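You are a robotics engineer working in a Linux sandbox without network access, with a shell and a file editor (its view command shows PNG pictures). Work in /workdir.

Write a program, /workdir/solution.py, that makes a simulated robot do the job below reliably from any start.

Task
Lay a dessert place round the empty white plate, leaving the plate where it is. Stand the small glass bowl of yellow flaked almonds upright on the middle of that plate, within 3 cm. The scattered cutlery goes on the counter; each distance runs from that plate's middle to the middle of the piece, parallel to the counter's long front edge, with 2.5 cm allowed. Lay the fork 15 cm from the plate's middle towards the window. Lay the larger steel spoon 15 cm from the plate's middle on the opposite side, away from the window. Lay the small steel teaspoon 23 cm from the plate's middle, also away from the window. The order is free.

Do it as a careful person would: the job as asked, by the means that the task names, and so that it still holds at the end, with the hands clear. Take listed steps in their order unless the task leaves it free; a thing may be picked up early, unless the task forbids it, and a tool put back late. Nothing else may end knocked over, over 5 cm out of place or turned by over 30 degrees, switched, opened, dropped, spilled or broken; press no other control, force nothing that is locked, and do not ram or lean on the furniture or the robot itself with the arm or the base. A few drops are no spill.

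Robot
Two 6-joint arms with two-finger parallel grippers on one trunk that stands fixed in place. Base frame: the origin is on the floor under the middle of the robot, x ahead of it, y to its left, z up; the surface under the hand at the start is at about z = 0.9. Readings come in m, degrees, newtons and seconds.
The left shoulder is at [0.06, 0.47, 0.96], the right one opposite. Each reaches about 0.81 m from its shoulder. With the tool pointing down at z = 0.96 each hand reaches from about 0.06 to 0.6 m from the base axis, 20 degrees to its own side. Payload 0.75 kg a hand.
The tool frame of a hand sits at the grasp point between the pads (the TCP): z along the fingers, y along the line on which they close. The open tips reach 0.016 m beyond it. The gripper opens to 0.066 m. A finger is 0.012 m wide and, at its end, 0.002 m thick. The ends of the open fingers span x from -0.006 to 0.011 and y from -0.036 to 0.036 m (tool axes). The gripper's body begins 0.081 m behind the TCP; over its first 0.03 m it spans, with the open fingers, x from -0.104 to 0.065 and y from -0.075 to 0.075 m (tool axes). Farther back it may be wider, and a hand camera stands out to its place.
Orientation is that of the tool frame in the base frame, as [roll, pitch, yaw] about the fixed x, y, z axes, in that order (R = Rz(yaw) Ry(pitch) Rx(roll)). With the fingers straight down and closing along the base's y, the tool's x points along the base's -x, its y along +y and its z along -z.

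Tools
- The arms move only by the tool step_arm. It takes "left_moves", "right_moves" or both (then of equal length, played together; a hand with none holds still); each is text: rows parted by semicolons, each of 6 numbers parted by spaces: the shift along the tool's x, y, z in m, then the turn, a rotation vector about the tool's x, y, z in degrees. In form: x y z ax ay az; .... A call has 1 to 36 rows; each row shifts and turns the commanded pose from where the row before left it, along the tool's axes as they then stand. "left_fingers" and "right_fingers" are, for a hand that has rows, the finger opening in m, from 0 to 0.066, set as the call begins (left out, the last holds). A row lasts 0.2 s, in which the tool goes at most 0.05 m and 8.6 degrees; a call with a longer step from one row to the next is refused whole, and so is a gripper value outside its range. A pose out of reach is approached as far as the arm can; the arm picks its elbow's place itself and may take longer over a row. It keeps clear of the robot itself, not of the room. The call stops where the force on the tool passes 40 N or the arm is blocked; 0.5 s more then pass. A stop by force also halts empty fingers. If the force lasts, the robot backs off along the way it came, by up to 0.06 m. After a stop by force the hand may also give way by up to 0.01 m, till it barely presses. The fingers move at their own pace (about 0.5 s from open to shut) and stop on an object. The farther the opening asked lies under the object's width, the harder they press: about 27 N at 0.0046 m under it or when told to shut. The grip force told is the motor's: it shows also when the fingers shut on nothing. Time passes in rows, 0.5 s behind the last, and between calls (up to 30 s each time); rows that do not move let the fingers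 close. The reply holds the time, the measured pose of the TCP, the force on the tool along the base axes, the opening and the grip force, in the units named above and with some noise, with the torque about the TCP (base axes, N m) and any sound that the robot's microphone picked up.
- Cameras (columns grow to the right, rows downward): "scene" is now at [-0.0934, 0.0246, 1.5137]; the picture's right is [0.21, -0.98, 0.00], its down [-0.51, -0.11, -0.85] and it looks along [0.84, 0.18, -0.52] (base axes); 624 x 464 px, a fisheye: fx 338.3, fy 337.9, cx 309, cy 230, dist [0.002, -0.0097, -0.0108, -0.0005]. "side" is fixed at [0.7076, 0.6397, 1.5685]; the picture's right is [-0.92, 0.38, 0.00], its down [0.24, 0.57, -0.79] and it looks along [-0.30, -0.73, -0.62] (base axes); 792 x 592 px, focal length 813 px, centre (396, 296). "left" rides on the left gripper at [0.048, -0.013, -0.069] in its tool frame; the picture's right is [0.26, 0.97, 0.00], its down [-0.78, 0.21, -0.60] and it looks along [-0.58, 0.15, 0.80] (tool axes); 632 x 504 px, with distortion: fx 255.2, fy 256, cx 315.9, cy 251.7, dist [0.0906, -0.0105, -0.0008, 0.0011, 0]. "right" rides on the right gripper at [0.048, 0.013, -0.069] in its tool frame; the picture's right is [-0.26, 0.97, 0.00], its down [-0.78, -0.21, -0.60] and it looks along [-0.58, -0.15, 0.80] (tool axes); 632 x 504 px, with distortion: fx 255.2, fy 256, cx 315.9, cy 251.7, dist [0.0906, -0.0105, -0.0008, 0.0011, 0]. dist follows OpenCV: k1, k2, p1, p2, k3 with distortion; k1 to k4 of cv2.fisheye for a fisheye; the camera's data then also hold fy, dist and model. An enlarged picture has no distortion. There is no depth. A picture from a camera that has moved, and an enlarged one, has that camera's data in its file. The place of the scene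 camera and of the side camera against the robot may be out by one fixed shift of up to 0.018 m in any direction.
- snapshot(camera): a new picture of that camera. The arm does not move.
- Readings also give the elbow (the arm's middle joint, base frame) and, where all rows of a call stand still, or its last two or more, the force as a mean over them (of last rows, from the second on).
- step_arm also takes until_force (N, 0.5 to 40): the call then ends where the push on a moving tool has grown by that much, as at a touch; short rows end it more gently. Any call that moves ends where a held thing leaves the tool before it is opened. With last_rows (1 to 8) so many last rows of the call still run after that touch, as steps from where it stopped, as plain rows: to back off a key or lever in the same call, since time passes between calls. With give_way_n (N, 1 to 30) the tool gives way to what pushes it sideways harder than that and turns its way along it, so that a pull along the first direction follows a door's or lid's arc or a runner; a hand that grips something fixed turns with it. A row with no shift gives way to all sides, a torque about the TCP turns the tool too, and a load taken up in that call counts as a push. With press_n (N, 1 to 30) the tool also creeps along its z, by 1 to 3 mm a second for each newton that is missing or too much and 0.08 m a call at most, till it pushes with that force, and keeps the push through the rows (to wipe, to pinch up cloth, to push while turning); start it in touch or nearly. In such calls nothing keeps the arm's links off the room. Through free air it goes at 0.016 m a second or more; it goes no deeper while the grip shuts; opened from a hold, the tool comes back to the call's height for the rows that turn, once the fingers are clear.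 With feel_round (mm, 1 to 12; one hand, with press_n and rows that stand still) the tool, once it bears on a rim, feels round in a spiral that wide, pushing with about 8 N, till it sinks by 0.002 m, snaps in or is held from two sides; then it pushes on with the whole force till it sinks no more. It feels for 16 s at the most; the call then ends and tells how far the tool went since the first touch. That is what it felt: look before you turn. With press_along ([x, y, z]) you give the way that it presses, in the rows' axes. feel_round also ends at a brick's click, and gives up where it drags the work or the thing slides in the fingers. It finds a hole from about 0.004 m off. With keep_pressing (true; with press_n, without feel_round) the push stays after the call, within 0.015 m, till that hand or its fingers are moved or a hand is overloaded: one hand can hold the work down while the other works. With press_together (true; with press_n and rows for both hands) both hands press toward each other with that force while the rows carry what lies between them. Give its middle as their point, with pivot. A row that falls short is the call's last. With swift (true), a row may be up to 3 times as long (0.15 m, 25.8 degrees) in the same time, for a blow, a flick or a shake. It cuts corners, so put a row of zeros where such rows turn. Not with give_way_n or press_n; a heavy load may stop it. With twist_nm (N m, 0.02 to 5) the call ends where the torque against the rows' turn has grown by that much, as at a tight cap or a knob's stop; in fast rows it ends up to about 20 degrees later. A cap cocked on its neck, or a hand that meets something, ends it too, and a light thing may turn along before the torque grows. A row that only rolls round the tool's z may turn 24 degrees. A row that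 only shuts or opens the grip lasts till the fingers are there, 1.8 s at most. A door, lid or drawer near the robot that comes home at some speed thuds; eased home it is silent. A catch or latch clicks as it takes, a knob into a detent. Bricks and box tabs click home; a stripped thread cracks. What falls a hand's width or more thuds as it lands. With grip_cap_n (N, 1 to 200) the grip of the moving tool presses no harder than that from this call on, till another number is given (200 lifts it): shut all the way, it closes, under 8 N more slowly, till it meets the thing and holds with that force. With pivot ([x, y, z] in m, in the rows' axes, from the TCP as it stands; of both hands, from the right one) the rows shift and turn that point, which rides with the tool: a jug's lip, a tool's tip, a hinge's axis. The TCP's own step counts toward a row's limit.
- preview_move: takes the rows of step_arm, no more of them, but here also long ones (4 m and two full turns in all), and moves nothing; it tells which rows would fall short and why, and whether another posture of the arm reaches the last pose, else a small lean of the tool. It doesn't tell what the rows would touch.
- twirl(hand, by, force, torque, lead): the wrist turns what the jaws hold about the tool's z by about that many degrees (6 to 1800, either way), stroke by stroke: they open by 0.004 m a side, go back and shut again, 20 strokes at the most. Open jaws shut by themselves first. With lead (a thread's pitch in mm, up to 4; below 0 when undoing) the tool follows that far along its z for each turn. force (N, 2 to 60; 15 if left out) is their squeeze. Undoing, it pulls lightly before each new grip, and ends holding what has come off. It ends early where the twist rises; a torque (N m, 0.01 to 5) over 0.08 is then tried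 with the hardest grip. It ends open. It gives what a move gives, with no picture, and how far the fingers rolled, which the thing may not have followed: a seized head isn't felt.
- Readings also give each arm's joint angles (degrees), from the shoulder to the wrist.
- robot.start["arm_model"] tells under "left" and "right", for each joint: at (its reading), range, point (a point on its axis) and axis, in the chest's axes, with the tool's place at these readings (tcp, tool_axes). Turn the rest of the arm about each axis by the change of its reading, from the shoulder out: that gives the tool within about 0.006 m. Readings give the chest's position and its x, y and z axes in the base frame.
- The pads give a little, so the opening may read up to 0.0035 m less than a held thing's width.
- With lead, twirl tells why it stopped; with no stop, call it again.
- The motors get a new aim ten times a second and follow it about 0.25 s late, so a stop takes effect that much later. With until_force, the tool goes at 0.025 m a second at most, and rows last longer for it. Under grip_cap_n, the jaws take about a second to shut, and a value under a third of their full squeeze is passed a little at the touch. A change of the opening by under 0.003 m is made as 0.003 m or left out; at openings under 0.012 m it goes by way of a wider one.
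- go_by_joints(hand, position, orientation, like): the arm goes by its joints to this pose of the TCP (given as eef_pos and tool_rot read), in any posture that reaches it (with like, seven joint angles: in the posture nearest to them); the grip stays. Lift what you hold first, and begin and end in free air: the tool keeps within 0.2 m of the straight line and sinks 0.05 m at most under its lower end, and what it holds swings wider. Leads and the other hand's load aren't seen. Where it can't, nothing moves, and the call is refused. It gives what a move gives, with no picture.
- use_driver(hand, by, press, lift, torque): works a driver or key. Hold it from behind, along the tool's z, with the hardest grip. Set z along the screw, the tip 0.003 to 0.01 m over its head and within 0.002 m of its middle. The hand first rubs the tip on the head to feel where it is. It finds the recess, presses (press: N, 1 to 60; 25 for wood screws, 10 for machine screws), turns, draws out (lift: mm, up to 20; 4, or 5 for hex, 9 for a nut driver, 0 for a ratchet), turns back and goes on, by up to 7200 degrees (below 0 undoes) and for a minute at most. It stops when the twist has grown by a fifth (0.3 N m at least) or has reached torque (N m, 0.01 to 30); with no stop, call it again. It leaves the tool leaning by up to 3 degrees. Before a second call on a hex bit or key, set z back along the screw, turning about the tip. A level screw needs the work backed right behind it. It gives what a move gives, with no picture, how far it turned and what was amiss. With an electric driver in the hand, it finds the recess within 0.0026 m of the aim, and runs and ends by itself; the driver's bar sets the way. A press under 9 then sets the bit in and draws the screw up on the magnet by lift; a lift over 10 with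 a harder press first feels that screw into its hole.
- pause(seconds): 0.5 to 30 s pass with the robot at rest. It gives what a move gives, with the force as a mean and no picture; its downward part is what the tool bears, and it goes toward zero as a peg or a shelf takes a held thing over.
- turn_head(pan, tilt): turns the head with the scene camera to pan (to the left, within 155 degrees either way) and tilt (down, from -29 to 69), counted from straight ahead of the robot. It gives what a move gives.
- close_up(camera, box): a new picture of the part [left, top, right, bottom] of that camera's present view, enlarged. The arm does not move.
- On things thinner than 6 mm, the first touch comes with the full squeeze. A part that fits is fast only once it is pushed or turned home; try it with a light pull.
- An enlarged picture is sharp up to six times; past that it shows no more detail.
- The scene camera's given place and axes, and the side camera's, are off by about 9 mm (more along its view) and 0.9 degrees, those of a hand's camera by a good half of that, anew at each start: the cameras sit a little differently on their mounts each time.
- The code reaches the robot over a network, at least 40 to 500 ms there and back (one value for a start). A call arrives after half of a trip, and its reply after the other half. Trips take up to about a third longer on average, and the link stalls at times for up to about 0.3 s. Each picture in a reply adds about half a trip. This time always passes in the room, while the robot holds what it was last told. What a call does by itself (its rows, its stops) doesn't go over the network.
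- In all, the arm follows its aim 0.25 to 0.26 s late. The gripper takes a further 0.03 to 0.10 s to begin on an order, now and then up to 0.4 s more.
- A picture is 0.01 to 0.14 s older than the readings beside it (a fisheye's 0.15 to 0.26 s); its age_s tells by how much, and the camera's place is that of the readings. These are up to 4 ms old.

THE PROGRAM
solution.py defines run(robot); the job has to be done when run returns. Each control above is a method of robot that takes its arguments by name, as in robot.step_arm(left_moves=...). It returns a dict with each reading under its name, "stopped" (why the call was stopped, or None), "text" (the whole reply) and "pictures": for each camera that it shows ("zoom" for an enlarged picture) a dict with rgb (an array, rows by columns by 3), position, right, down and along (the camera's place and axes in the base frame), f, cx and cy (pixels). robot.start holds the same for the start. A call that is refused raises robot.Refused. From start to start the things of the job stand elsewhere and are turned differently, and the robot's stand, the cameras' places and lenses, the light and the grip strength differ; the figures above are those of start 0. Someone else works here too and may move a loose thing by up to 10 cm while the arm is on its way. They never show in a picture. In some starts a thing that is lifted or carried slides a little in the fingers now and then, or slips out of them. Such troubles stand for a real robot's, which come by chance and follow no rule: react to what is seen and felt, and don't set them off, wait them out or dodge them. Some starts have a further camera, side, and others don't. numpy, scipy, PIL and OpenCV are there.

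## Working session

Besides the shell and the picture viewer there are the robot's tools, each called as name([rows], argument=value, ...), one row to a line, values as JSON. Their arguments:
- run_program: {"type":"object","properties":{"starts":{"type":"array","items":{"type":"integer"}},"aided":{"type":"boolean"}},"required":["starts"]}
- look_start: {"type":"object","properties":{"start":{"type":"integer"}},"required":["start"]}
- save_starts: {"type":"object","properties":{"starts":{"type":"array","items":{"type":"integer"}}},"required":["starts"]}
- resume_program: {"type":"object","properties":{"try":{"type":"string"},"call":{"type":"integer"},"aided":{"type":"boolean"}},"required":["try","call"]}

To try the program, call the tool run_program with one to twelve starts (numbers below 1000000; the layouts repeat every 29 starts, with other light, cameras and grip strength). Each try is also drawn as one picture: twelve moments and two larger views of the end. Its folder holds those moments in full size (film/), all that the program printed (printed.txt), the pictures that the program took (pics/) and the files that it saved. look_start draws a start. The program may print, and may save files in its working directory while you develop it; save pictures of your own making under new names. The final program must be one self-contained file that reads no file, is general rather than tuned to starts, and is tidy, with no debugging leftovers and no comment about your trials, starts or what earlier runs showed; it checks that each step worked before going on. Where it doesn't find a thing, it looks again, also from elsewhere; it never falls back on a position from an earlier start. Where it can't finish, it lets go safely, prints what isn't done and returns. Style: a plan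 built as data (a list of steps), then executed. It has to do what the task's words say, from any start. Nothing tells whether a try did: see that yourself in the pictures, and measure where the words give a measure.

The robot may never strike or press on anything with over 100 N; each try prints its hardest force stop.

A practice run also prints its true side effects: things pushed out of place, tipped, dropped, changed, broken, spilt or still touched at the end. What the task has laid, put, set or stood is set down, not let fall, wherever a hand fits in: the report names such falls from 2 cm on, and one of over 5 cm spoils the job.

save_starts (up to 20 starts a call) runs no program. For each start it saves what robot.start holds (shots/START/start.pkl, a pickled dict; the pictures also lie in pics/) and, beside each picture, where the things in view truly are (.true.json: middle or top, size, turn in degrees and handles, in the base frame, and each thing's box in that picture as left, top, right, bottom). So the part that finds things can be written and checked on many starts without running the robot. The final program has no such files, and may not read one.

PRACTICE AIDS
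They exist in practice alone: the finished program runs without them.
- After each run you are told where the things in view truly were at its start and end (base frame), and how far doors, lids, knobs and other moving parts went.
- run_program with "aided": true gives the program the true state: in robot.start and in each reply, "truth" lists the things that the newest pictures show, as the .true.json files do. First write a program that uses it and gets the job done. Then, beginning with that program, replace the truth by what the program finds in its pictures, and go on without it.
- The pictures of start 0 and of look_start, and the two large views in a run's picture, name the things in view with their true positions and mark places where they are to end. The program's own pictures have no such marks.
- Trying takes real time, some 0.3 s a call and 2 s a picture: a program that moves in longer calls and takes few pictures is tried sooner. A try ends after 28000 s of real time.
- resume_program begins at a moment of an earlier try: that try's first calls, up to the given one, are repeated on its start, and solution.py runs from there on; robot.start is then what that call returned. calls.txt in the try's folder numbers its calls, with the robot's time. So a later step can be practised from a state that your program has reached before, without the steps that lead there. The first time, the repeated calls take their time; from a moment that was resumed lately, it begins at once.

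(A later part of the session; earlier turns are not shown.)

View /workdir/dev/v.png

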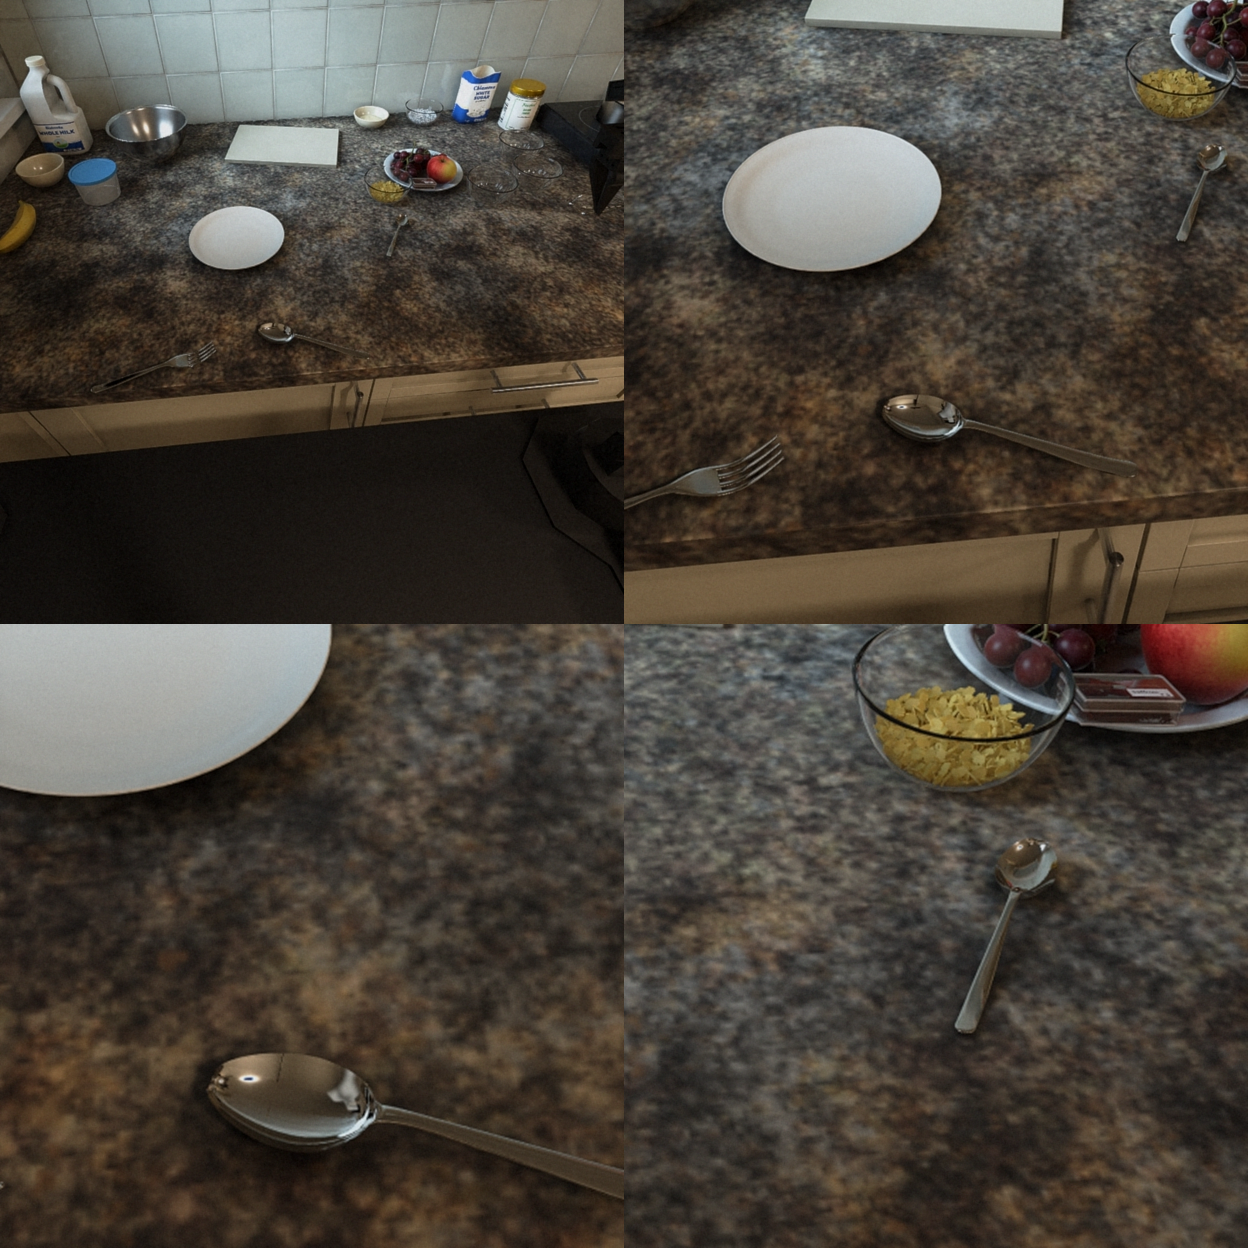

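```bash
cd /workdir
cat > dev/core0.py <<'E'
import math, pickle, time
import cv2
import numpy as np
from scipy.spatial.transform import Rotation, Slerp
COUNTER_Z=0.9
def rot(axis, degrees):
    return Rotation.from_euler(axis, degrees, degrees=True).as_matrix()
DOWN=np.diag([-1.,1,-1])
def pose(r,h):
    return np.array(r[h+'_eef_pos']), Rotation.from_euler('xyz', r[h+'_tool_rot'], degrees=True).as_matrix()
def nrows(p0,R0,p1,R1,step=0.035,turn=7):
    return max(1,math.ceil(np.linalg.norm(p1-p0)/step),math.ceil(np.degrees(Rotation.from_matrix(R0.T@R1).magnitude())/turn))
def rows(p0,R0,p1,R1,n):
    out=[];rv=Rotation.from_matrix(R0.T@R1).as_rotvec()/n
    for i in range(n):
        R=R0@Rotation.from_rotvec(rv*i).as_matrix()
        d=R.T@((p1-p0)/n)
        out.append(' '.join('%.5f'%v for v in list(d)+list(np.degrees(rv))))
    return ';'.join(out)
def fish_px(pic,uv):
    uv=np.asarray(uv,float); r=np.linalg.norm(uv,axis=-1,keepdims=True)+1e-12; t=np.arctan(r); k=pic['dist']
    td=t*(1+k[0]*t**2+k[1]*t**4+k[2]*t**6+k[3]*t**8)
    return uv/r*td*[pic['f'],pic['fy']]+[pic['cx'],pic['cy']]
def norm_uv(pic,P):
    c=(np.asarray(P)-pic['position'])@np.array([pic['right'],pic['down'],pic['along']]).T
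    return c[...,:2]/c[...,2:]
def zoom(robot,pic,c,half):
    px=fish_px(pic,np.array(c)+half*np.array([[-1,-1],[1,1],[-1,1],[1,-1],[0,1],[0,-1],[1,0],[-1,0]]))
    # inner box
    l=max(px[[0,2,7],0]);r=min(px[[1,3,6],0]);t=max(px[[0,3,5],1]);b=min(px[[1,2,4],1])
    return robot.close_up(camera='scene',box=[int(round(v)) for v in (l,t,r,b)])
E
cat dev/core0.py > solution.py; cat >> solution.py <<'E'
def run(robot):
    r=robot.start; log=[('start',r)]
    def keep(tag,r):
        log.append((tag,r)); return r
    L=(np.array([.28,.44,1.16]),rot('z',-35)@DOWN); R=(np.array([.28,-.47,1.16]),rot('z',25)@DOWN)
    pl=pose(r,'left'); pr=pose(r,'right')
    n=max(nrows(*pl,*L),nrows(*pr,*R))
    r=keep('park',robot.step_arm(left_moves=rows(*pl,*L,n),right_moves=rows(*pr,*R,n)))
    r=keep('head',robot.turn_head(pan=-5,tilt=44))
    pic=keep('scene',robot.snapshot(camera='scene'))['pictures']['scene']
    keep('left',robot.snapshot(camera='left')); keep('right',robot.snapshot(camera='right'))
    for v,us in ((0.19,(-.72,-.36,0,.36,.72)),(-0.16,(-.54,-.18,.18,.54))):
        for u in us:
            z=keep('tile',zoom(robot,pic,(u,v),0.19))['pictures']['zoom']
    pickle.dump(log,open('log.pkl','wb'))
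E
```

```text
(no output)
```

run_program(starts=[1,3], aided=true)

```text
start 1: the program ran to its end; ended at 5 s after 14 calls; force stops 0; side effects: none; picture: runs/004_start1/film.png
truly, at the start (base frame, m): smoked glass bowl middle [0.689, -0.208, 0.926], turned -90.0 degrees; side plate middle [0.547, 0.1, 0.91], turned -90.0 degrees; fork middle [0.305, 0.177, 0.911], turned -75.0 degrees; kitchen counter top [0.685, -0.4, 0.9], turned -90.0 degrees; spoon middle [0.318, -0.15, 0.909], turned 70.0 degrees; teaspoon middle [0.545, -0.321, 0.907], turned -30.0 degrees; whisk middle [0.575, -0.73, 0.927], turned 86.0 degrees; wooden spoon middle [0.517, -0.97, 0.908], turned 92.0 degrees
truly, at the end (base frame, m): smoked glass bowl middle [0.689, -0.208, 0.926], turned -90.0 degrees; side plate middle [0.547, 0.1, 0.91], turned -90.0 degrees; fork middle [0.305, 0.177, 0.911], turned -75.0 degrees; kitchen counter top [0.685, -0.4, 0.9], turned -90.0 degrees; spoon middle [0.318, -0.15, 0.909], turned 70.0 degrees; teaspoon middle [0.545, -0.321, 0.907], turned -30.0 degrees; top counter drawer middle [0.482, -0.4, 0.771], slid to 0.0 (shut 0.0, open 0.475); fluted glass bowl middle [0.659, -0.443, 0.928], turned -90.0 degrees
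truly, parts that move: top counter drawer slides from 0 (shut) to 475 (open) mm: 0 at the start, 0 to 0 on the way, 0 at the end

start 3: the program ran to its end; ended at 7 s after 14 calls; force stops 0; side effects: none; picture: runs/004_start3/film.png
truly, at the start (base frame, m): smoked glass bowl middle [0.689, -0.108, 0.926], turned -90.0 degrees; side plate middle [0.548, 0.263, 0.91], turned -90.0 degrees; fork middle [0.354, 0.292, 0.911], turned -75.0 degrees; kitchen counter top [0.685, -0.3, 0.9], turned -90.0 degrees; spoon middle [0.317, 0.036, 0.909], turned 70.0 degrees; teaspoon middle [0.497, -0.237, 0.907], turned -30.0 degrees; whisk middle [0.575, -0.63, 0.927], turned 86.0 degrees; wooden spoon middle [0.517, -0.87, 0.908], turned 92.0 degrees; hob heat dial middle [0.669, -0.88, 0.937], turned to 210.0 degrees (shut 210.0, open 0.0); fluted glass bowl middle [0.7, -0.475, 0.928], turned -83.0 degrees
truly, at the end (base frame, m): smoked glass bowl middle [0.689, -0.108, 0.926], turned -90.0 degrees; side plate middle [0.548, 0.263, 0.91], turned -90.0 degrees; fork middle [0.354, 0.292, 0.911], turned -75.0 degrees; kitchen counter top [0.685, -0.3, 0.9], turned -90.0 degrees; spoon middle [0.317, 0.036, 0.909], turned 70.0 degrees; teaspoon middle [0.497, -0.237, 0.907], turned -30.0 degrees; whisk middle [0.575, -0.63, 0.927], turned 86.0 degrees
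truly, parts that move: hob heat dial turns from 210 (shut) to 0 (open) degrees: 210 at the start, 210 to 210 on the way, 210 at the end
```

```bash
cd /workdir; cat > dev/t1.py <<'E'
import pickle,cv2,numpy as np,sys
log=pickle.load(open(sys.argv[1]+'/log.pkl','rb'))
tiles=[r['pictures']['zoom'] for t,r in log if t=='tile']
for z in tiles: print(z['f'],round((0-z['cx'])/z['f'],3),round((624-z['cx'])/z['f'],3),round((0-z['cy'])/z['f'],3),round((624-z['cy'])/z['f'],3), z['rgb'].shape, z['rgb'].mean())
res=0.0007
X,Y=np.meshgrid(np.arange(0.85,0.18,-res),np.arange(0.55,-0.7,-res),indexing='ij')
P=np.dstack([X,Y,0*X+0.9])
out=np.zeros(X.shape+(3,),np.uint8);best=np.zeros(X.shape)
for z in tiles:
    c=(P-z['position'])@np.array([z['right'],z['down'],z['along']]).T
    u=(c[...,0]/c[...,2]*z['f']+z['cx']).astype('f');v=(c[...,1]/c[...,2]*z['f']+z['cy']).astype('f')
    w=np.minimum(np.minimum(u,623-u),np.minimum(v,623-v))
    im=cv2.remap(z['rgb'],u,v,cv2.INTER_LINEAR); m=w>best; out[m]=im[m]; best[m]=w[m]
h=np.hstack([r['pictures'][t]['rgb'] for t,r in log if t in('left','right')])
h=np.pad(h,((0,0),(0,out.shape[1]-h.shape[1]),(0,0)))
cv2.imwrite('dev/v.png',np.vstack([out,h])[...,::-1])
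print(log[-1][1].get('truth'))
E
python3 dev/t1.py runs/004_start1 | cut -c1-300
```

```text
1639.3 -0.911 -0.53 0.0 0.381 (624, 624, 3) 96.95444420474469
1641.2 -0.55 -0.17 -0.0 0.38 (624, 624, 3) 108.44810414612097
1635.5 -0.191 0.191 -0.001 0.38 (624, 624, 3) 92.9647829689897
1641.2 0.17 0.551 -0.0 0.38 (624, 624, 3) 78.5609590729783
1639.3 0.531 0.911 0.0 0.381 (624, 624, 3) 68.82669108179925
1645.1 -0.729 -0.35 -0.349 0.031 (624, 624, 3) 147.46381475317773
1641.2 -0.371 0.01 -0.349 0.031 (624, 624, 3) 160.26113062952004
1641.2 -0.009 0.371 -0.349 0.031 (624, 624, 3) 133.86306637628752
1645.1 0.35 0.729 -0.349 0.031 (624, 624, 3) 86.40735090674994
[{'name': 'smoked glass bowl', 'centre': [0.689, -0.208, 0.926], 'size': [0.111, 0.109, 0.053], 'yaw': -90.0, 'tilt': 0, 'foot_top_z': [0.9, 0.953]}, {'name': 'side plate', 'centre': [0.547, 0.1, 0.91], 'size': [0.2, 0.197, 0.02], 'yaw': -90.0, 'tilt': 0, 'foot_top_z': [0.9, 0.92]}, {'name': 'fork',
```

View /workdir/dev/v.png

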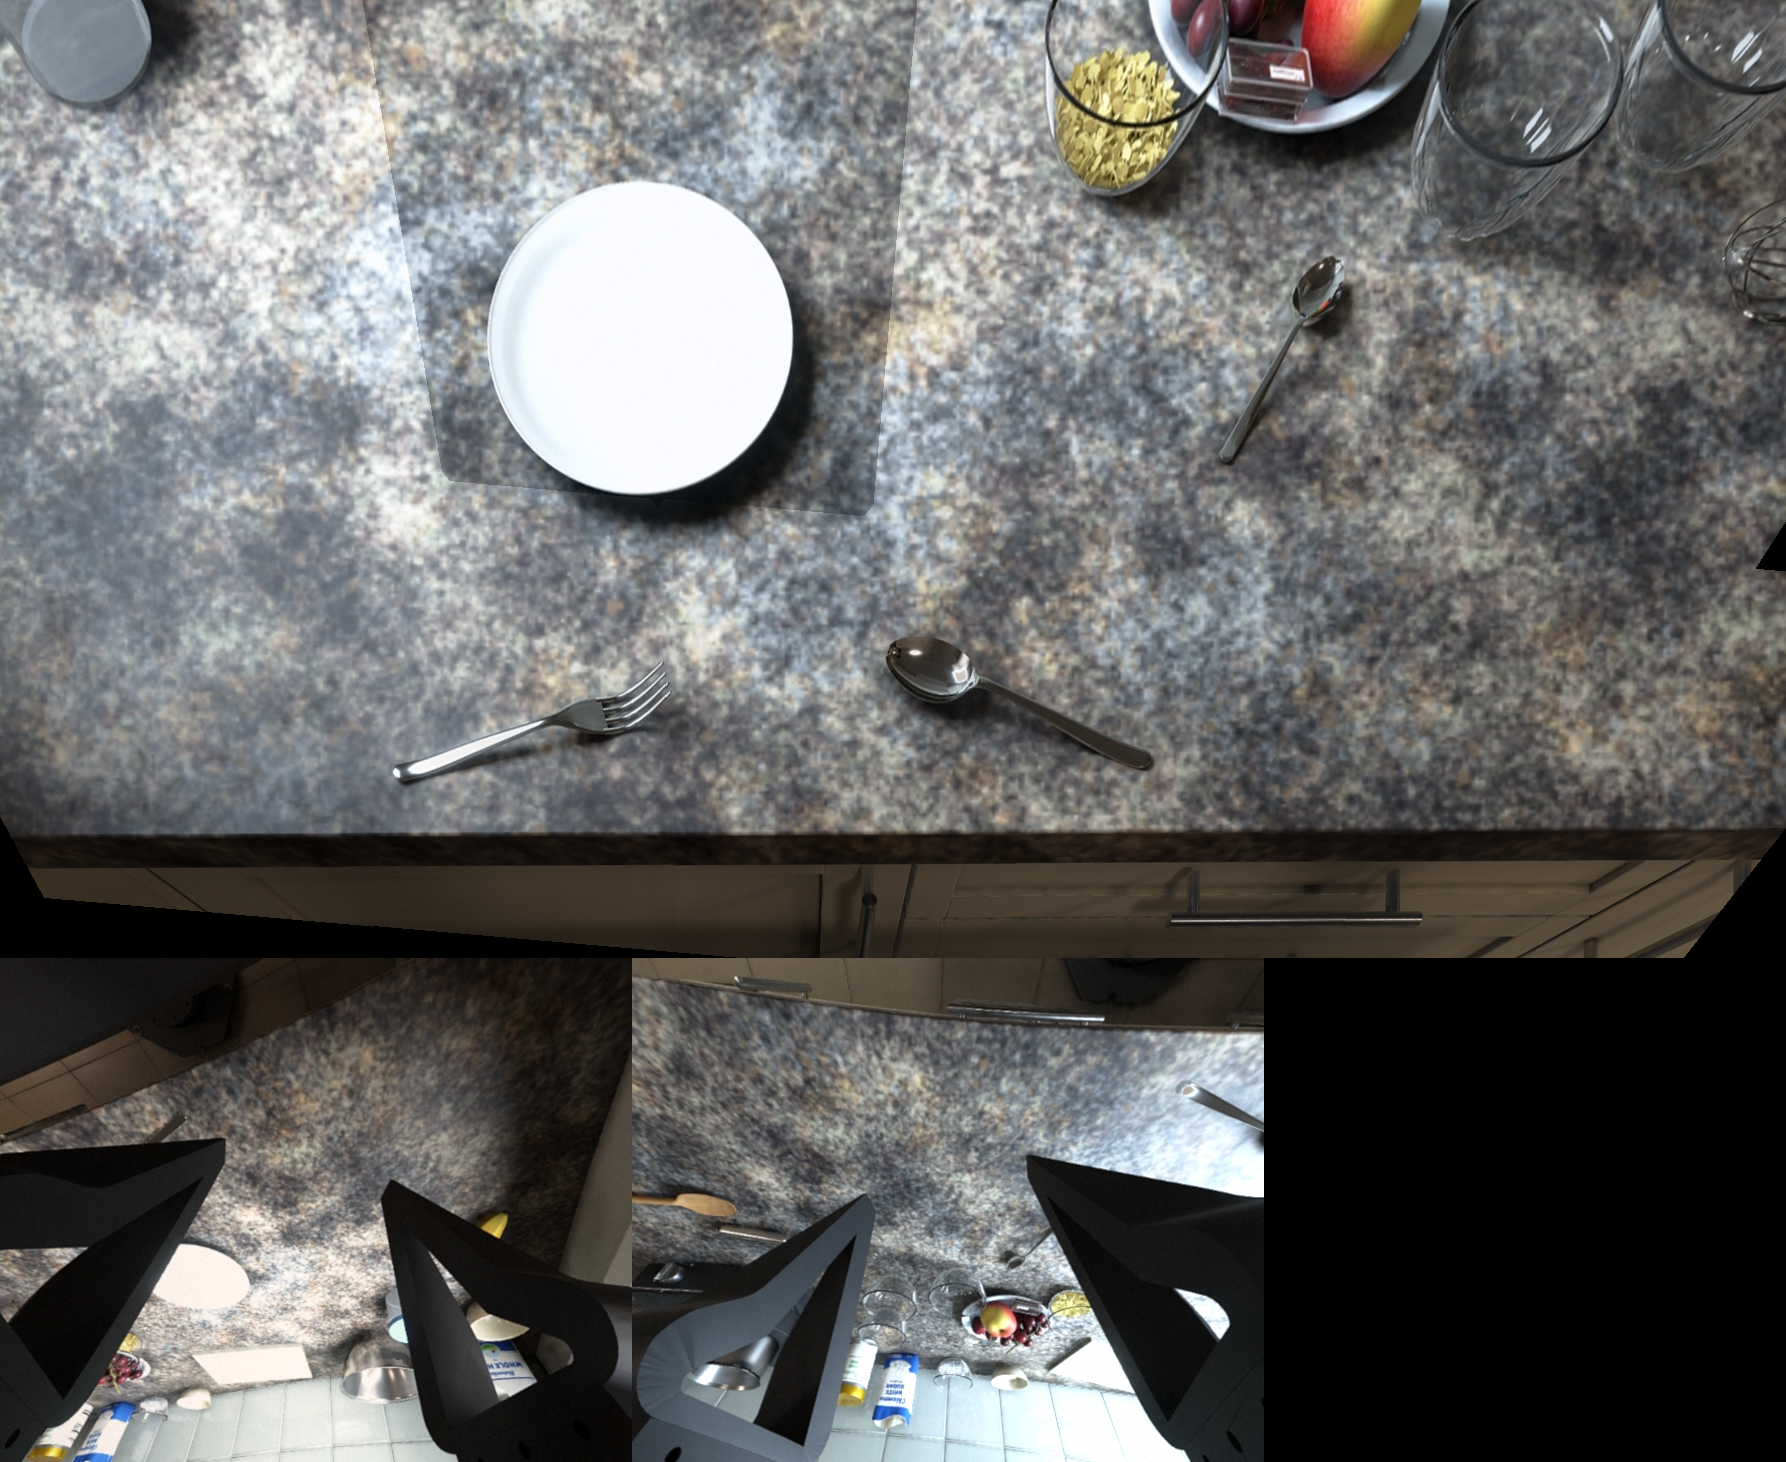

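run_program(starts=[0,2,4,5,6,8,10,12,14,19,20,22], aided=true)

```text
start 0: the program ran to its end; ended at 5 s after 14 calls; force stops 0; side effects: none; picture: runs/005_start0/film.png
truly, at the start (base frame, m): smoked glass bowl middle [0.689, -0.208, 0.926], turned -90.0 degrees; side plate middle [0.539, 0.091, 0.91], turned -90.0 degrees; fork middle [0.298, 0.214, 0.911], turned -75.0 degrees; kitchen counter top [0.685, -0.4, 0.9], turned -90.0 degrees; spoon middle [0.299, -0.004, 0.909], turned 70.0 degrees; teaspoon middle [0.31, -0.285, 0.907], turned -30.0 degrees; top counter drawer middle [0.482, -0.4, 0.771], slid to 0.0 (shut 0.0, open 0.475); saffron box lid middle [0.697, -0.299, 0.93], turned -92.0 degrees; saffron box middle [0.696, -0.298, 0.925], turned -92.0 degrees
truly, at the end (base frame, m): smoked glass bowl middle [0.689, -0.208, 0.926], turned -90.0 degrees; side plate middle [0.539, 0.091, 0.91], turned -90.0 degrees; fork middle [0.298, 0.214, 0.911], turned -75.0 degrees; kitchen counter top [0.685, -0.4, 0.9], turned -90.0 degrees; spoon middle [0.299, -0.004, 0.909], turned 70.0 degrees; teaspoon middle [0.31, -0.285, 0.907], turned -30.0 degrees; top counter drawer middle [0.482, -0.4, 0.771], slid to 0.0 (shut 0.0, open 0.475); fluted glass bowl middle [0.659, -0.443, 0.928], turned -90.0 degrees
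truly, parts that move: top counter drawer slides from 0 (shut) to 475 (open) mm: 0 at the start, 0 to 0 on the way, 0 at the end

start 2: the program ran to its end; ended at 7 s after 14 calls; force stops 0; side effects: none; picture: runs/005_start2/film.png
truly, at the start (base frame, m): smoked glass bowl middle [0.739, -0.258, 0.926], turned -90.0 degrees; side plate middle [0.593, 0.067, 0.91], turned -90.0 degrees; fork middle [0.372, 0.167, 0.911], turned -75.0 degrees; kitchen counter top [0.735, -0.45, 0.9], turned -90.0 degrees; spoon middle [0.358, -0.195, 0.909], turned 70.0 degrees; teaspoon middle [0.512, -0.312, 0.907], turned -30.0 degrees
truly, at the end (base frame, m): smoked glass bowl middle [0.739, -0.258, 0.926], turned -90.0 degrees; side plate middle [0.593, 0.067, 0.91], turned -90.0 degrees; fork middle [0.372, 0.167, 0.911], turned -75.0 degrees; kitchen counter top [0.735, -0.45, 0.9], turned -90.0 degrees; spoon middle [0.358, -0.195, 0.909], turned 70.0 degrees; teaspoon middle [0.512, -0.312, 0.907], turned -30.0 degrees

start 4: the program ran to its end; ended at 7 s after 14 calls; force stops 0; side effects: none; picture: runs/005_start4/film.png
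truly, at the start (base frame, m): smoked glass bowl middle [0.689, -0.258, 0.926], turned -90.0 degrees; side plate middle [0.59, 0.146, 0.91], turned -90.0 degrees; fork middle [0.331, 0.143, 0.911], turned -75.0 degrees; kitchen counter top [0.685, -0.45, 0.9], turned -90.0 degrees; spoon middle [0.456, -0.199, 0.909], turned 70.0 degrees; teaspoon middle [0.325, -0.325, 0.907], turned -30.0 degrees; whisk middle [0.575, -0.78, 0.927], turned 86.0 degrees
truly, at the end (base frame, m): smoked glass bowl middle [0.689, -0.258, 0.926], turned -90.0 degrees; side plate middle [0.59, 0.146, 0.91], turned -90.0 degrees; fork middle [0.331, 0.143, 0.911], turned -75.0 degrees; kitchen counter top [0.685, -0.45, 0.9], turned -90.0 degrees; spoon middle [0.456, -0.199, 0.909], turned 70.0 degrees; teaspoon middle [0.325, -0.325, 0.907], turned -30.0 degrees; top counter drawer middle [0.482, -0.45, 0.771], slid to 0.0 (shut 0.0, open 0.475); fluted glass bowl middle [0.659, -0.493, 0.928], turned -90.0 degrees
truly, parts that move: top counter drawer slides from 0 (shut) to 475 (open) mm: 0 at the start, 0 to 0 on the way, 0 at the end

start 5: the program ran to its end; ended at 11 s after 14 calls; force stops 0; side effects: none; picture: runs/005_start5/film.png
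truly, at the start (base frame, m): smoked glass bowl middle [0.689, -0.209, 0.926], turned -90.0 degrees; side plate middle [0.502, 0.113, 0.91], turned -90.0 degrees; fork middle [0.346, 0.16, 0.911], turned -75.0 degrees; kitchen counter top [0.685, -0.4, 0.9], turned -90.0 degrees; spoon middle [0.463, -0.116, 0.909], turned 70.0 degrees; teaspoon middle [0.427, -0.294, 0.907], turned -30.0 degrees; whisk middle [0.575, -0.73, 0.927], turned 86.0 degrees; wooden spoon middle [0.517, -0.97, 0.908], turned 92.0 degrees; fluted glass bowl middle [0.7, -0.575, 0.928], turned -83.0 degrees
truly, at the end (base frame, m): smoked glass bowl middle [0.689, -0.209, 0.926], turned -90.0 degrees; side plate middle [0.502, 0.113, 0.91], turned -90.0 degrees; fork middle [0.346, 0.16, 0.911], turned -75.0 degrees; kitchen counter top [0.685, -0.4, 0.9], turned -90.0 degrees; spoon middle [0.463, -0.116, 0.909], turned 70.0 degrees; teaspoon middle [0.427, -0.294, 0.907], turned -30.0 degrees; top counter drawer middle [0.482, -0.4, 0.771], slid to 0.0 (shut 0.0, open 0.475); fluted glass bowl middle [0.659, -0.444, 0.928], turned -90.0 degrees
truly, parts that move: top counter drawer slides from 0 (shut) to 475 (open) mm: 0 at the start, 0 to 0 on the way, 0 at the end

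start 6: the program ran to its end; ended at 6 s after 14 calls; force stops 0; side effects: none; picture: runs/005_start6/film.png
truly, at the start (base frame, m): smoked glass bowl middle [0.689, -0.309, 0.926], turned -90.0 degrees; side plate middle [0.564, 0.045, 0.91], turned -90.0 degrees; fork middle [0.269, 0.176, 0.911], turned -75.0 degrees; kitchen counter top [0.685, -0.5, 0.9], turned -90.0 degrees; spoon middle [0.292, -0.08, 0.909], turned 70.0 degrees; teaspoon middle [0.546, -0.295, 0.907], turned -30.0 degrees; whisk middle [0.575, -0.83, 0.927], turned 86.0 degrees; wooden spoon middle [0.517, -1.07, 0.908], turned 92.0 degrees; fluted glass bowl middle [0.7, -0.675, 0.928], turned -83.0 degrees; top counter drawer middle [0.482, -0.5, 0.771], slid to 0.0 (shut 0.0, open 0.475); fluted glass bowl middle [0.658, -0.544, 0.928], turned -90.0 degrees
truly, at the end (base frame, m): smoked glass bowl middle [0.689, -0.309, 0.926], turned -90.0 degrees; side plate middle [0.564, 0.045, 0.91], turned -90.0 degrees; fork middle [0.269, 0.176, 0.911], turned -75.0 degrees; kitchen counter top [0.685, -0.5, 0.9], turned -90.0 degrees; spoon middle [0.292, -0.08, 0.909], turned 70.0 degrees; teaspoon middle [0.546, -0.295, 0.907], turned -30.0 degrees; top counter drawer middle [0.482, -0.5, 0.771], slid to 0.0 (shut 0.0, open 0.475); banana middle [0.65, 0.52, 0.919], turned 0.0 degrees; window handle middle [0.524, 0.678, 1.447], turned to 0.0 degrees (shut 0.0, open 90.0); fluted glass bowl middle [0.658, -0.544, 0.928], turned -90.0 degrees
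truly, parts that move: top counter drawer slides from 0 (shut) to 475 (open) mm: 0 at the start, 0 to 0 on the way, 0 at the end; window handle turns from 0 (shut) to 90 (open) degrees: 0 at the start, 0 to 0 on the way, 0 at the end

start 8: the program ran to its end; ended at 9 s after 14 calls; force stops 0; side effects: none; picture: runs/005_start8/film.png
truly, at the start (base frame, m): smoked glass bowl middle [0.689, -0.209, 0.926], turned -90.0 degrees; side plate middle [0.567, 0.083, 0.91], turned -90.0 degrees; fork middle [0.365, 0.269, 0.911], turned -75.0 degrees; kitchen counter top [0.685, -0.4, 0.9], turned -90.0 degrees; spoon middle [0.374, -0.234, 0.909], turned 70.0 degrees; teaspoon middle [0.524, -0.235, 0.907], turned -30.0 degrees; whisk middle [0.575, -0.73, 0.927], turned 86.0 degrees; wooden spoon middle [0.517, -0.97, 0.908], turned 92.0 degrees
truly, at the end (base frame, m): smoked glass bowl middle [0.689, -0.209, 0.926], turned -90.0 degrees; side plate middle [0.567, 0.083, 0.91], turned -90.0 degrees; fork middle [0.365, 0.269, 0.911], turned -75.0 degrees; kitchen counter top [0.685, -0.4, 0.9], turned -90.0 degrees; spoon middle [0.374, -0.234, 0.909], turned 70.0 degrees; teaspoon middle [0.524, -0.235, 0.907], turned -30.0 degrees; top counter drawer middle [0.482, -0.4, 0.771], slid to 0.0 (shut 0.0, open 0.475); fluted glass bowl middle [0.659, -0.444, 0.928], turned -90.0 degrees
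truly, parts that move: top counter drawer slides from 0 (shut) to 475 (open) mm: 0 at the start, 0 to 0 on the way, 0 at the end

start 10: the program ran to its end; ended at 11 s after 14 calls; force stops 0; side effects: none; picture: runs/005_start10/film.png
truly, at the start (base frame, m): smoked glass bowl middle [0.689, -0.209, 0.926], turned -90.0 degrees; side plate middle [0.522, 0.058, 0.91], turned -90.0 degrees; fork middle [0.292, 0.158, 0.911], turned -75.0 degrees; kitchen counter top [0.685, -0.4, 0.9], turned -90.0 degrees; spoon middle [0.291, -0.136, 0.909], turned 70.0 degrees; teaspoon middle [0.523, -0.248, 0.907], turned -30.0 degrees; top counter drawer middle [0.482, -0.4, 0.771], slid to 0.0 (shut 0.0, open 0.475); saffron box lid middle [0.697, -0.299, 0.93], turned -92.0 degrees; saffron box middle [0.696, -0.298, 0.925], turned -92.0 degrees
truly, at the end (base frame, m): smoked glass bowl middle [0.689, -0.209, 0.926], turned -90.0 degrees; side plate middle [0.522, 0.058, 0.91], turned -90.0 degrees; fork middle [0.292, 0.158, 0.911], turned -75.0 degrees; kitchen counter top [0.685, -0.4, 0.9], turned -90.0 degrees; spoon middle [0.291, -0.136, 0.909], turned 70.0 degrees; teaspoon middle [0.523, -0.248, 0.907], turned -30.0 degrees; top counter drawer middle [0.482, -0.4, 0.771], slid to 0.0 (shut 0.0, open 0.475); fluted glass bowl middle [0.659, -0.444, 0.928], turned -90.0 degrees
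truly, parts that move: top counter drawer slides from 0 (shut) to 475 (open) mm: 0 at the start, 0 to 0 on the way, 0 at the end

start 12: the program ran to its end; ended at 8 s after 14 calls; force stops 0; side effects: none; picture: runs/005_start12/film.png
truly, at the start (base frame, m): smoked glass bowl middle [0.689, -0.158, 0.926], turned -90.0 degrees; side plate middle [0.533, 0.248, 0.91], turned -90.0 degrees; fork middle [0.335, 0.228, 0.911], turned -75.0 degrees; kitchen counter top [0.685, -0.35, 0.9], turned -90.0 degrees; spoon middle [0.279, 0.013, 0.909], turned 70.0 degrees; teaspoon middle [0.468, -0.301, 0.907], turned -30.0 degrees; whisk middle [0.575, -0.68, 0.927], turned 86.0 degrees; wooden spoon middle [0.517, -0.92, 0.908], turned 92.0 degrees; fluted glass bowl middle [0.7, -0.525, 0.928], turned -83.0 degrees; hob heat dial middle [0.669, -0.93, 0.937], turned to 210.0 degrees (shut 210.0, open 0.0); fluted glass bowl middle [0.659, -0.393, 0.928], turned -90.0 degrees
truly, at the end (base frame, m): smoked glass bowl middle [0.689, -0.158, 0.926], turned -90.0 degrees; side plate middle [0.533, 0.248, 0.91], turned -90.0 degrees; fork middle [0.335, 0.228, 0.911], turned -75.0 degrees; kitchen counter top [0.685, -0.35, 0.9], turned -90.0 degrees; spoon middle [0.279, 0.013, 0.909], turned 70.0 degrees; teaspoon middle [0.468, -0.301, 0.907], turned -30.0 degrees; fluted glass bowl middle [0.659, -0.393, 0.928], turned -90.0 degrees; whisk middle [0.575, -0.68, 0.927], turned 86.0 degrees
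truly, parts that move: hob heat dial turns from 210 (shut) to 0 (open) degrees: 210 at the start, 210 to 210 on the way, 210 at the end; top counter drawer slides from 0 (shut) to 475 (open) mm: 0 at the start, 0 to 0 on the way, 0 at the end

start 14: the program ran to its end; ended at 6 s after 14 calls; force stops 0; side effects: none; picture: runs/005_start14/film.png
truly, at the start (base frame, m): smoked glass bowl middle [0.689, -0.308, 0.926], turned -90.0 degrees; side plate middle [0.537, 0.09, 0.91], turned -90.0 degrees; fork middle [0.368, 0.155, 0.911], turned -75.0 degrees; kitchen counter top [0.685, -0.5, 0.9], turned -90.0 degrees; spoon middle [0.37, -0.112, 0.909], turned 70.0 degrees; teaspoon middle [0.485, -0.463, 0.907], turned -30.0 degrees; whisk middle [0.575, -0.83, 0.927], turned 86.0 degrees; wooden spoon middle [0.517, -1.07, 0.908], turned 92.0 degrees
truly, at the end (base frame, m): smoked glass bowl middle [0.689, -0.308, 0.926], turned -90.0 degrees; side plate middle [0.537, 0.09, 0.91], turned -90.0 degrees; fork middle [0.368, 0.155, 0.911], turned -75.0 degrees; kitchen counter top [0.685, -0.5, 0.9], turned -90.0 degrees; spoon middle [0.37, -0.112, 0.909], turned 70.0 degrees; teaspoon middle [0.485, -0.463, 0.907], turned -30.0 degrees; top counter drawer middle [0.482, -0.5, 0.771], slid to 0.0 (shut 0.0, open 0.475); banana middle [0.65, 0.52, 0.919], turned 0.0 degrees; window handle middle [0.524, 0.679, 1.447], turned to 0.0 degrees (shut 0.0, open 90.0); fluted glass bowl middle [0.659, -0.543, 0.928], turned -90.0 degrees
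truly, parts that move: top counter drawer slides from 0 (shut) to 475 (open) mm: 0 at the start, 0 to 0 on the way, 0 at the end; window handle turns from 0 (shut) to 90 (open) degrees: 0 at the start, 0 to 0 on the way, 0 at the end

start 19: the program ran to its end; ended at 8 s after 14 calls; force stops 0; side effects: none; picture: runs/005_start19/film.png
truly, at the start (base frame, m): smoked glass bowl middle [0.689, -0.258, 0.926], turned -90.0 degrees; side plate middle [0.574, 0.07, 0.91], turned -90.0 degrees; fork middle [0.316, 0.023, 0.911], turned -75.0 degrees; kitchen counter top [0.685, -0.45, 0.9], turned -90.0 degrees; spoon middle [0.288, -0.21, 0.909], turned 70.0 degrees; teaspoon middle [0.489, -0.35, 0.907], turned -30.0 degrees; whisk middle [0.575, -0.78, 0.927], turned 86.0 degrees; wooden spoon middle [0.517, -1.02, 0.908], turned 92.0 degrees
truly, at the end (base frame, m): smoked glass bowl middle [0.689, -0.258, 0.926], turned -90.0 degrees; side plate middle [0.574, 0.07, 0.91], turned -90.0 degrees; fork middle [0.316, 0.023, 0.911], turned -75.0 degrees; kitchen counter top [0.685, -0.45, 0.9], turned -90.0 degrees; spoon middle [0.288, -0.21, 0.909], turned 70.0 degrees; teaspoon middle [0.489, -0.35, 0.907], turned -30.0 degrees; top counter drawer middle [0.482, -0.45, 0.771], slid to 0.0 (shut 0.0, open 0.475); fluted glass bowl middle [0.659, -0.493, 0.928], turned -90.0 degrees
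truly, parts that move: top counter drawer slides from 0 (shut) to 475 (open) mm: 0 at the start, 0 to 0 on the way, 0 at the end

start 20: the program ran to its end; ended at 12 s after 14 calls; force stops 0; side effects: none; picture: runs/005_start20/film.png
truly, at the start (base frame, m): smoked glass bowl middle [0.689, -0.309, 0.926], turned -90.0 degrees; side plate middle [0.584, -0.058, 0.91], turned -90.0 degrees; fork middle [0.282, 0.157, 0.911], turned -75.0 degrees; kitchen counter top [0.685, -0.5, 0.9], turned -90.0 degrees; spoon middle [0.296, -0.162, 0.909], turned 70.0 degrees; teaspoon middle [0.539, -0.402, 0.907], turned -30.0 degrees
truly, at the end (base frame, m): smoked glass bowl middle [0.689, -0.309, 0.926], turned -90.0 degrees; side plate middle [0.584, -0.058, 0.91], turned -90.0 degrees; fork middle [0.282, 0.157, 0.911], turned -75.0 degrees; kitchen counter top [0.685, -0.5, 0.9], turned -90.0 degrees; spoon middle [0.296, -0.162, 0.909], turned 70.0 degrees; teaspoon middle [0.539, -0.402, 0.907], turned -30.0 degrees; top counter drawer middle [0.482, -0.5, 0.771], slid to 0.0 (shut 0.0, open 0.475); banana middle [0.65, 0.52, 0.919], turned 0.0 degrees; window handle middle [0.524, 0.678, 1.447], turned to 0.0 degrees (shut 0.0, open 90.0); fluted glass bowl middle [0.658, -0.544, 0.928], turned -90.0 degrees
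truly, parts that move: top counter drawer slides from 0 (shut) to 475 (open) mm: 0 at the start, 0 to 0 on the way, 0 at the end; window handle turns from 0 (shut) to 90 (open) degrees: 0 at the start, 0 to 0 on the way, 0 at the end

start 22: the program ran to its end; ended at 9 s after 14 calls; force stops 0; side effects: none; picture: runs/005_start22/film.png
truly, at the start (base frame, m): smoked glass bowl middle [0.689, -0.208, 0.926], turned -90.0 degrees; side plate middle [0.532, -0.041, 0.91], turned -90.0 degrees; fork middle [0.275, 0.066, 0.911], turned -75.0 degrees; kitchen counter top [0.685, -0.4, 0.9], turned -90.0 degrees; spoon middle [0.307, -0.195, 0.909], turned 70.0 degrees; teaspoon middle [0.477, -0.387, 0.907], turned -30.0 degrees
truly, at the end (base frame, m): smoked glass bowl middle [0.689, -0.208, 0.926], turned -90.0 degrees; side plate middle [0.532, -0.041, 0.91], turned -90.0 degrees; fork middle [0.275, 0.066, 0.911], turned -75.0 degrees; kitchen counter top [0.685, -0.4, 0.9], turned -90.0 degrees; spoon middle [0.307, -0.195, 0.909], turned 70.0 degrees; teaspoon middle [0.477, -0.387, 0.907], turned -30.0 degrees; top counter drawer middle [0.482, -0.4, 0.771], slid to 0.0 (shut 0.0, open 0.475); fluted glass bowl middle [0.659, -0.443, 0.928], turned -90.0 degrees
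truly, parts that move: top counter drawer slides from 0 (shut) to 475 (open) mm: 0 at the start, 0 to 0 on the way, 0 at the end
```

```bash
cd /workdir
cat > dev/vis.py <<'E'
import math
from dataclasses import dataclass, replace
import cv2
import numpy as np
from scipy import ndimage, optimize
from scipy.spatial.transform import Rotation
COUNTER_Z = 0.9

@dataclass
class View:
    rgb: np.ndarray
    position: np.ndarray
    axes: np.ndarray
    focal: np.ndarray
    centre: np.ndarray
    dist: tuple = ()

    @classmethod
    def of(cls, picture):
        axes = Rotation.from_matrix([picture[k] for k in ("right", "down", "along")]).as_matrix()
        return cls(picture["rgb"], np.array(picture["position"], float), axes,
                   np.array([picture["f"], picture.get("fy", picture["f"])]),
                   np.array([picture["cx"], picture["cy"]]) - 0.5, tuple(picture.get("dist", ())))

    def moved(self, change):
        return replace(self, position=self.position + change[:3],
                       axes=self.axes @ Rotation.from_rotvec(change[3:]).as_matrix().T)

    def slopes(self, points):
        local = (points - self.position) @ self.axes.T
        return local[..., :2] / np.maximum(local[..., 2:], 1e-3)

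    def pixels(self, points):
        uv = self.slopes(points)
        if self.dist:
            k1, k2, p1, p2, _ = self.dist
            u, v = np.moveaxis(np.clip(uv, -2, 2), -1, 0)
            r2 = np.minimum(u * u + v * v, 4)
            gain = 1 + k1 * r2 + k2 * r2 * r2
            uv = np.stack([u * gain + 2 * p1 * u * v + p2 * (r2 + 2 * u * u),
                           v * gain + 2 * p2 * u * v + p1 * (r2 + 2 * v * v)], -1)
        return uv * self.focal + self.centre

    def on_level(self, pixels, z=COUNTER_Z):
        uv = (pixels - self.centre) / self.focal
        rays = uv @ self.axes[:2] + self.axes[2]
        return self.position + rays * (z - self.position[2]) / rays[..., 2:]


def stitch(tiles):
    first = tiles[0]
    focal = np.mean([t.focal for t in tiles], axis=0)
    corners = np.array([(c - t.centre) / t.focal for t in tiles for c in (0, np.array(t.rgb.shape[1::-1]))])
    centre = -corners.min(0) * focal
    size = tuple(np.ceil(np.ptp(corners, axis=0) * focal).astype(int))
    total, weight = np.zeros(size[::-1] + (3,), np.float32), np.zeros(size[::-1], np.float32)
    for tile in tiles:
        scale = focal / tile.focal
        warp = np.column_stack([np.diag(scale), centre - tile.centre * scale])
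        ramp = np.ones(tile.rgb.shape[:2], np.uint8)
        ramp[[0, 1, -2, -1]] = ramp[:, [0, 1, -2, -1]] = 0
        ramp = cv2.warpAffine(cv2.distanceTransform(ramp, cv2.DIST_L1, 3), warp, size)
        rgb = cv2.warpAffine(tile.rgb, warp, size, flags=cv2.INTER_CUBIC)
        total += rgb * ramp[..., None]
        weight += ramp
    rgb = total / np.maximum(weight, 1e-6)[..., None]
    return replace(first, rgb=rgb.round().astype(np.uint8), focal=focal, centre=centre)


class Chart:
    def __init__(self, view, low, high, cell, z=COUNTER_Z):
        self.low, self.cell, self.z = np.array(low[:2], float), cell, z
        count = np.round((np.array(high[:2]) - self.low) / cell).astype(int)
        self.points = self.place(np.stack(np.indices(count), -1))
        pixels = view.pixels(self.points).astype(np.float32)
        self.rgb = cv2.remap(view.rgb, pixels, None, cv2.INTER_LINEAR)
        self.seen = cv2.erode(self.rgb.any(2).astype(np.uint8), np.ones((7, 7))) > 0
        self.shade = np.log(self.rgb.mean(2, dtype=np.float32) + 12)

    def place(self, cells):
        xy = self.low + np.asarray(cells) * self.cell
        return np.concatenate([xy, np.full(xy.shape[:-1] + (1,), self.z)], -1)

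    def speckle(self):
        band = blur(self.shade, 0.001 / self.cell) - blur(self.shade, 0.004 / self.cell)
        return self.seen * band / np.sqrt(blur(band * band, 0.006 / self.cell) + 0.02 ** 2)


def blur(image, sigma):
    return cv2.GaussianBlur(image, (0, 0), sigma)


def match_speckle(view, survey, reach):
    cell, half = 0.001, 16
    span = min(0.32, 2.2 * (view.position[2] - COUNTER_Z))
    low, high = view.position[:2] - span, view.position[:2] + span
    own = Chart(view, low, high, cell)
    mine = own.speckle()
    reach = round(reach / cell)
    known = Chart(survey, low - reach * cell, high + reach * cell, cell).speckle()
    here, there = [], []
    stride = max(12, round(span / cell / 14))
    for i in range(half, mine.shape[0] - half, stride):
        for j in range(half, mine.shape[1] - half, stride):
            patch = mine[i - half:i + half + 1, j - half:j + half + 1]
            if (patch == 0).any() or patch.std() < 0.5:
                continue
            fit = cv2.matchTemplate(known[i - half:i + half + 2 * reach + 1, j - half:j + half + 2 * reach + 1],
                                    patch, cv2.TM_CCORR) / patch.size / patch.std()
            a, b = np.unravel_index(fit.argmax(), fit.shape)
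            if fit[a, b] > 0.4 and 0 < a < fit.shape[0] - 1 and 0 < b < fit.shape[1] - 1:
                here.append((i, j))
                there.append((i + a - reach + summit(fit[a - 1:a + 2, b]), j + b - reach + summit(fit[a, b - 1:b + 2])))
    if len(here) < 12:
        return None
    here, there = np.array(here, float), np.array(there)
    _, good = cv2.findHomography(here, there, cv2.RANSAC, 1.5, maxIters=4000)
    good = good.ravel() > 0
    if good.sum() < 12:
        return None
    return view.pixels(own.place(here[good])), own.place(there[good])


def summit(values):
    before, top, after = values
    return 0.5 * (after - before) / max(2 * top - before - after, 1e-9)

HAND_DOUBT = np.array([0.008] * 3 + [0.07] * 3)
HEAD_DOUBT = np.array([0.012] * 3 + [0.015] * 3)

def locate(view, survey):
    change, match = np.zeros(6), None
    for reach in (0.05, 0.008):
        match = match_speckle(view.moved(change), survey, reach)
        if match is None:
            return None
        pixels, points = match
        change = optimize.least_squares(
            lambda c: np.concatenate([(view.moved(c).pixels(points) - pixels).ravel(), c / HAND_DOUBT]),
            change, loss="soft_l1", x_scale=HAND_DOUBT).x
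    return change, match


def adjust_survey(survey, views):
    found = [(v, locate(v, survey)) for v in views]
    found = [(v, f[0], f[1][0], survey.pixels(f[1][1])) for v, f in found if f]
    def misfit(x):
        head = survey.moved(x[:6])
        parts = [x[:6] / HEAD_DOUBT]
        for k, (view, _, pixels, head_pixels) in enumerate(found, 1):
            c = x[6 * k:6 * k + 6]
            parts += [c / HAND_DOUBT, (view.moved(c).pixels(head.on_level(head_pixels)) - pixels).ravel()]
        return np.concatenate(parts)
    x = optimize.least_squares(misfit, np.concatenate([np.zeros(6)] + [f[1] for f in found]), x_scale='jac').x
    return x, found, misfit(x)
E
cat > dev/data.py <<'E'
import pickle,glob,numpy as np
from vis import *
RUNS=sorted(glob.glob('/workdir/runs/00[45]_start*'),key=lambda s:int(s.split('start')[1]))
def load(run):
    log=pickle.load(open(run+'/log.pkl','rb'))
    survey=stitch([View.of(r['pictures']['zoom']) for t,r in log if t=='tile'])
    hands=[View.of(r['pictures'][t]) for t,r in log if t in('left','right')]
    truth={}
    for t,r in log:
        for x in r.get('truth',[]): truth[x['name']]=x
    return survey,hands,truth
E
cat > dev/t2.py <<'E'
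from data import *
import time
np.set_printoptions(precision=1,suppress=True,linewidth=200)
U=np.array([1000]*3+[57.3]*3)
for run in RUNS:
    t=time.time()
    s,h,T=load(run)
    x,found,res=adjust_survey(s,h)
    print(run[-8:],[len(f[2]) for f in found],'rms %.2f'%res.std(),'head',x[:6]*U,[x[6*k:6*k+6]*U for k in range(1,len(found)+1)],'%.1f'%(time.time()-t))
E
cd dev; python3 t2.py
```

```text
5_start0 [192, 250] rms 0.17 head [-8.1 -4.7 -0.3  0.2 -1.3 -0.7] [array([ 0.1,  0.1,  1.4, -3. ,  1.1,  2.3]), array([ 3.5,  2.1, -2.3,  0.6, -1.6,  2.8])] 1.8
4_start1 [215, 232] rms 0.22 head [  1.8  -3.7 -12.5   0.4   0.8   0.4] [array([ 0.9,  1.5,  4.5, -0. , -2.2,  0.3]), array([-1.7,  0.1,  4. , -2.8, -3.6, -5.7])] 1.5
5_start2 [189, 189] rms 0.18 head [ -0.7 -11.1   1.3  -0.8  -0.1   0.7] [array([ 6.1,  1.4, -1.2,  2.9,  0.8, -1.5]), array([-5.8,  3.5,  2.3, -7.3, -0.2,  2.8])] 1.4
4_start3 [188, 239] rms 0.18 head [  1.1   0.3 -11.5   0.9   0.1  -0.6] [array([-1.4,  3.6, -2.2, -1. ,  2.8,  1.2]), array([ 0.9, -3.8,  1.1, -2.5, -0. ,  6.5])] 1.5
5_start4 [216, 239] rms 0.20 head [ 12.5   4.5 -14.4  -0.7   0.4   0.1] [array([-0.8,  6.8, -8.3,  0.4,  0.7,  3.2]), array([-4.8, -8.8,  2. ,  0.9, -0.1,  4.5])] 1.4
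5_start5 [203, 251] rms 0.19 head [-3.6 11.5 -9.2 -0.5 -0.6 -0.4] [array([-3.7, -1.4,  4.8,  3.4, -0.6, -2.6]), array([ 5.3, -3.7, -3. , -0.4,  2.9, -0.1])] 1.5
5_start6 [206, 263] rms 0.17 head [ 3.8 -0.4  1.1  0.7 -0.9 -0.1] [array([-2.1, -1.1, -0.8,  0.3,  0. ,  1.4]), array([ 0.4,  1.3,  5.1,  2.8,  1.5, -4.2])] 1.6
5_start8 [212, 257] rms 0.17 head [ -4.7  -4.  -12.2   0.4  -0.6   0.2] [array([ 4.5,  2.7, -0.8, -2.1, -0.6,  3.7]), array([-2.4, -0.9,  2.9,  5.2, -1.2,  3.3])] 1.2
_start10 [201, 260] rms 0.18 head [-6.6  1.6  3.3  0.3 -0.5 -0.1] [array([ 2. , -2.8,  0.2,  1.7, -1.5,  5.3]), array([ 1. ,  2.1,  1. , -1.9,  0.9,  0.4])] 1.4
_start12 [178, 246] rms 0.17 head [  3.    4.1 -17.4  -0.5  -0.4   1.1] [array([ 4.8,  2.7, -2.5,  0.2,  1.3, -2.2]), array([-6.2, -4.5,  6.5,  1.4, -0.4,  3.1])] 1.2
_start14 [208, 241] rms 0.17 head [-6.8  1.9 -0.1  0.7 -0.4 -0.5] [array([-1.6, -3.6,  7. ,  5.1, -0.2,  3.2]), array([ 4.6,  2.8, -1.2, -2.5, -1.4, -2.7])] 1.3
_start19 [220, 240] rms 0.14 head [5.3 2.4 1.4 0.3 0.  0.4] [array([ 1. , -0.5,  0. ,  0.5,  0. , -0.2]), array([-3.4, -0.5,  1.2,  1.7, -1.2,  1.1])] 1.5
_start20 [196, 249] rms 0.18 head [  8.3  -3.9 -10.7  -0.2   0.1  -0.1] [array([-1.2,  3.4, -1. , -1.5, -2.1, -1.8]), array([-2.5, -1.6,  5.8, -2. ,  1.8,  4.7])] 1.4
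_start22 [230, 261] rms 0.18 head [-9.2 -9.  -7.2 -0.9 -0.5  0.3] [array([ 5.2,  2.2, -4. , -0.1,  2.6,  0.4]), array([-1.1,  1.8,  4.5,  1. ,  1.3,  0.5])] 1.2
```

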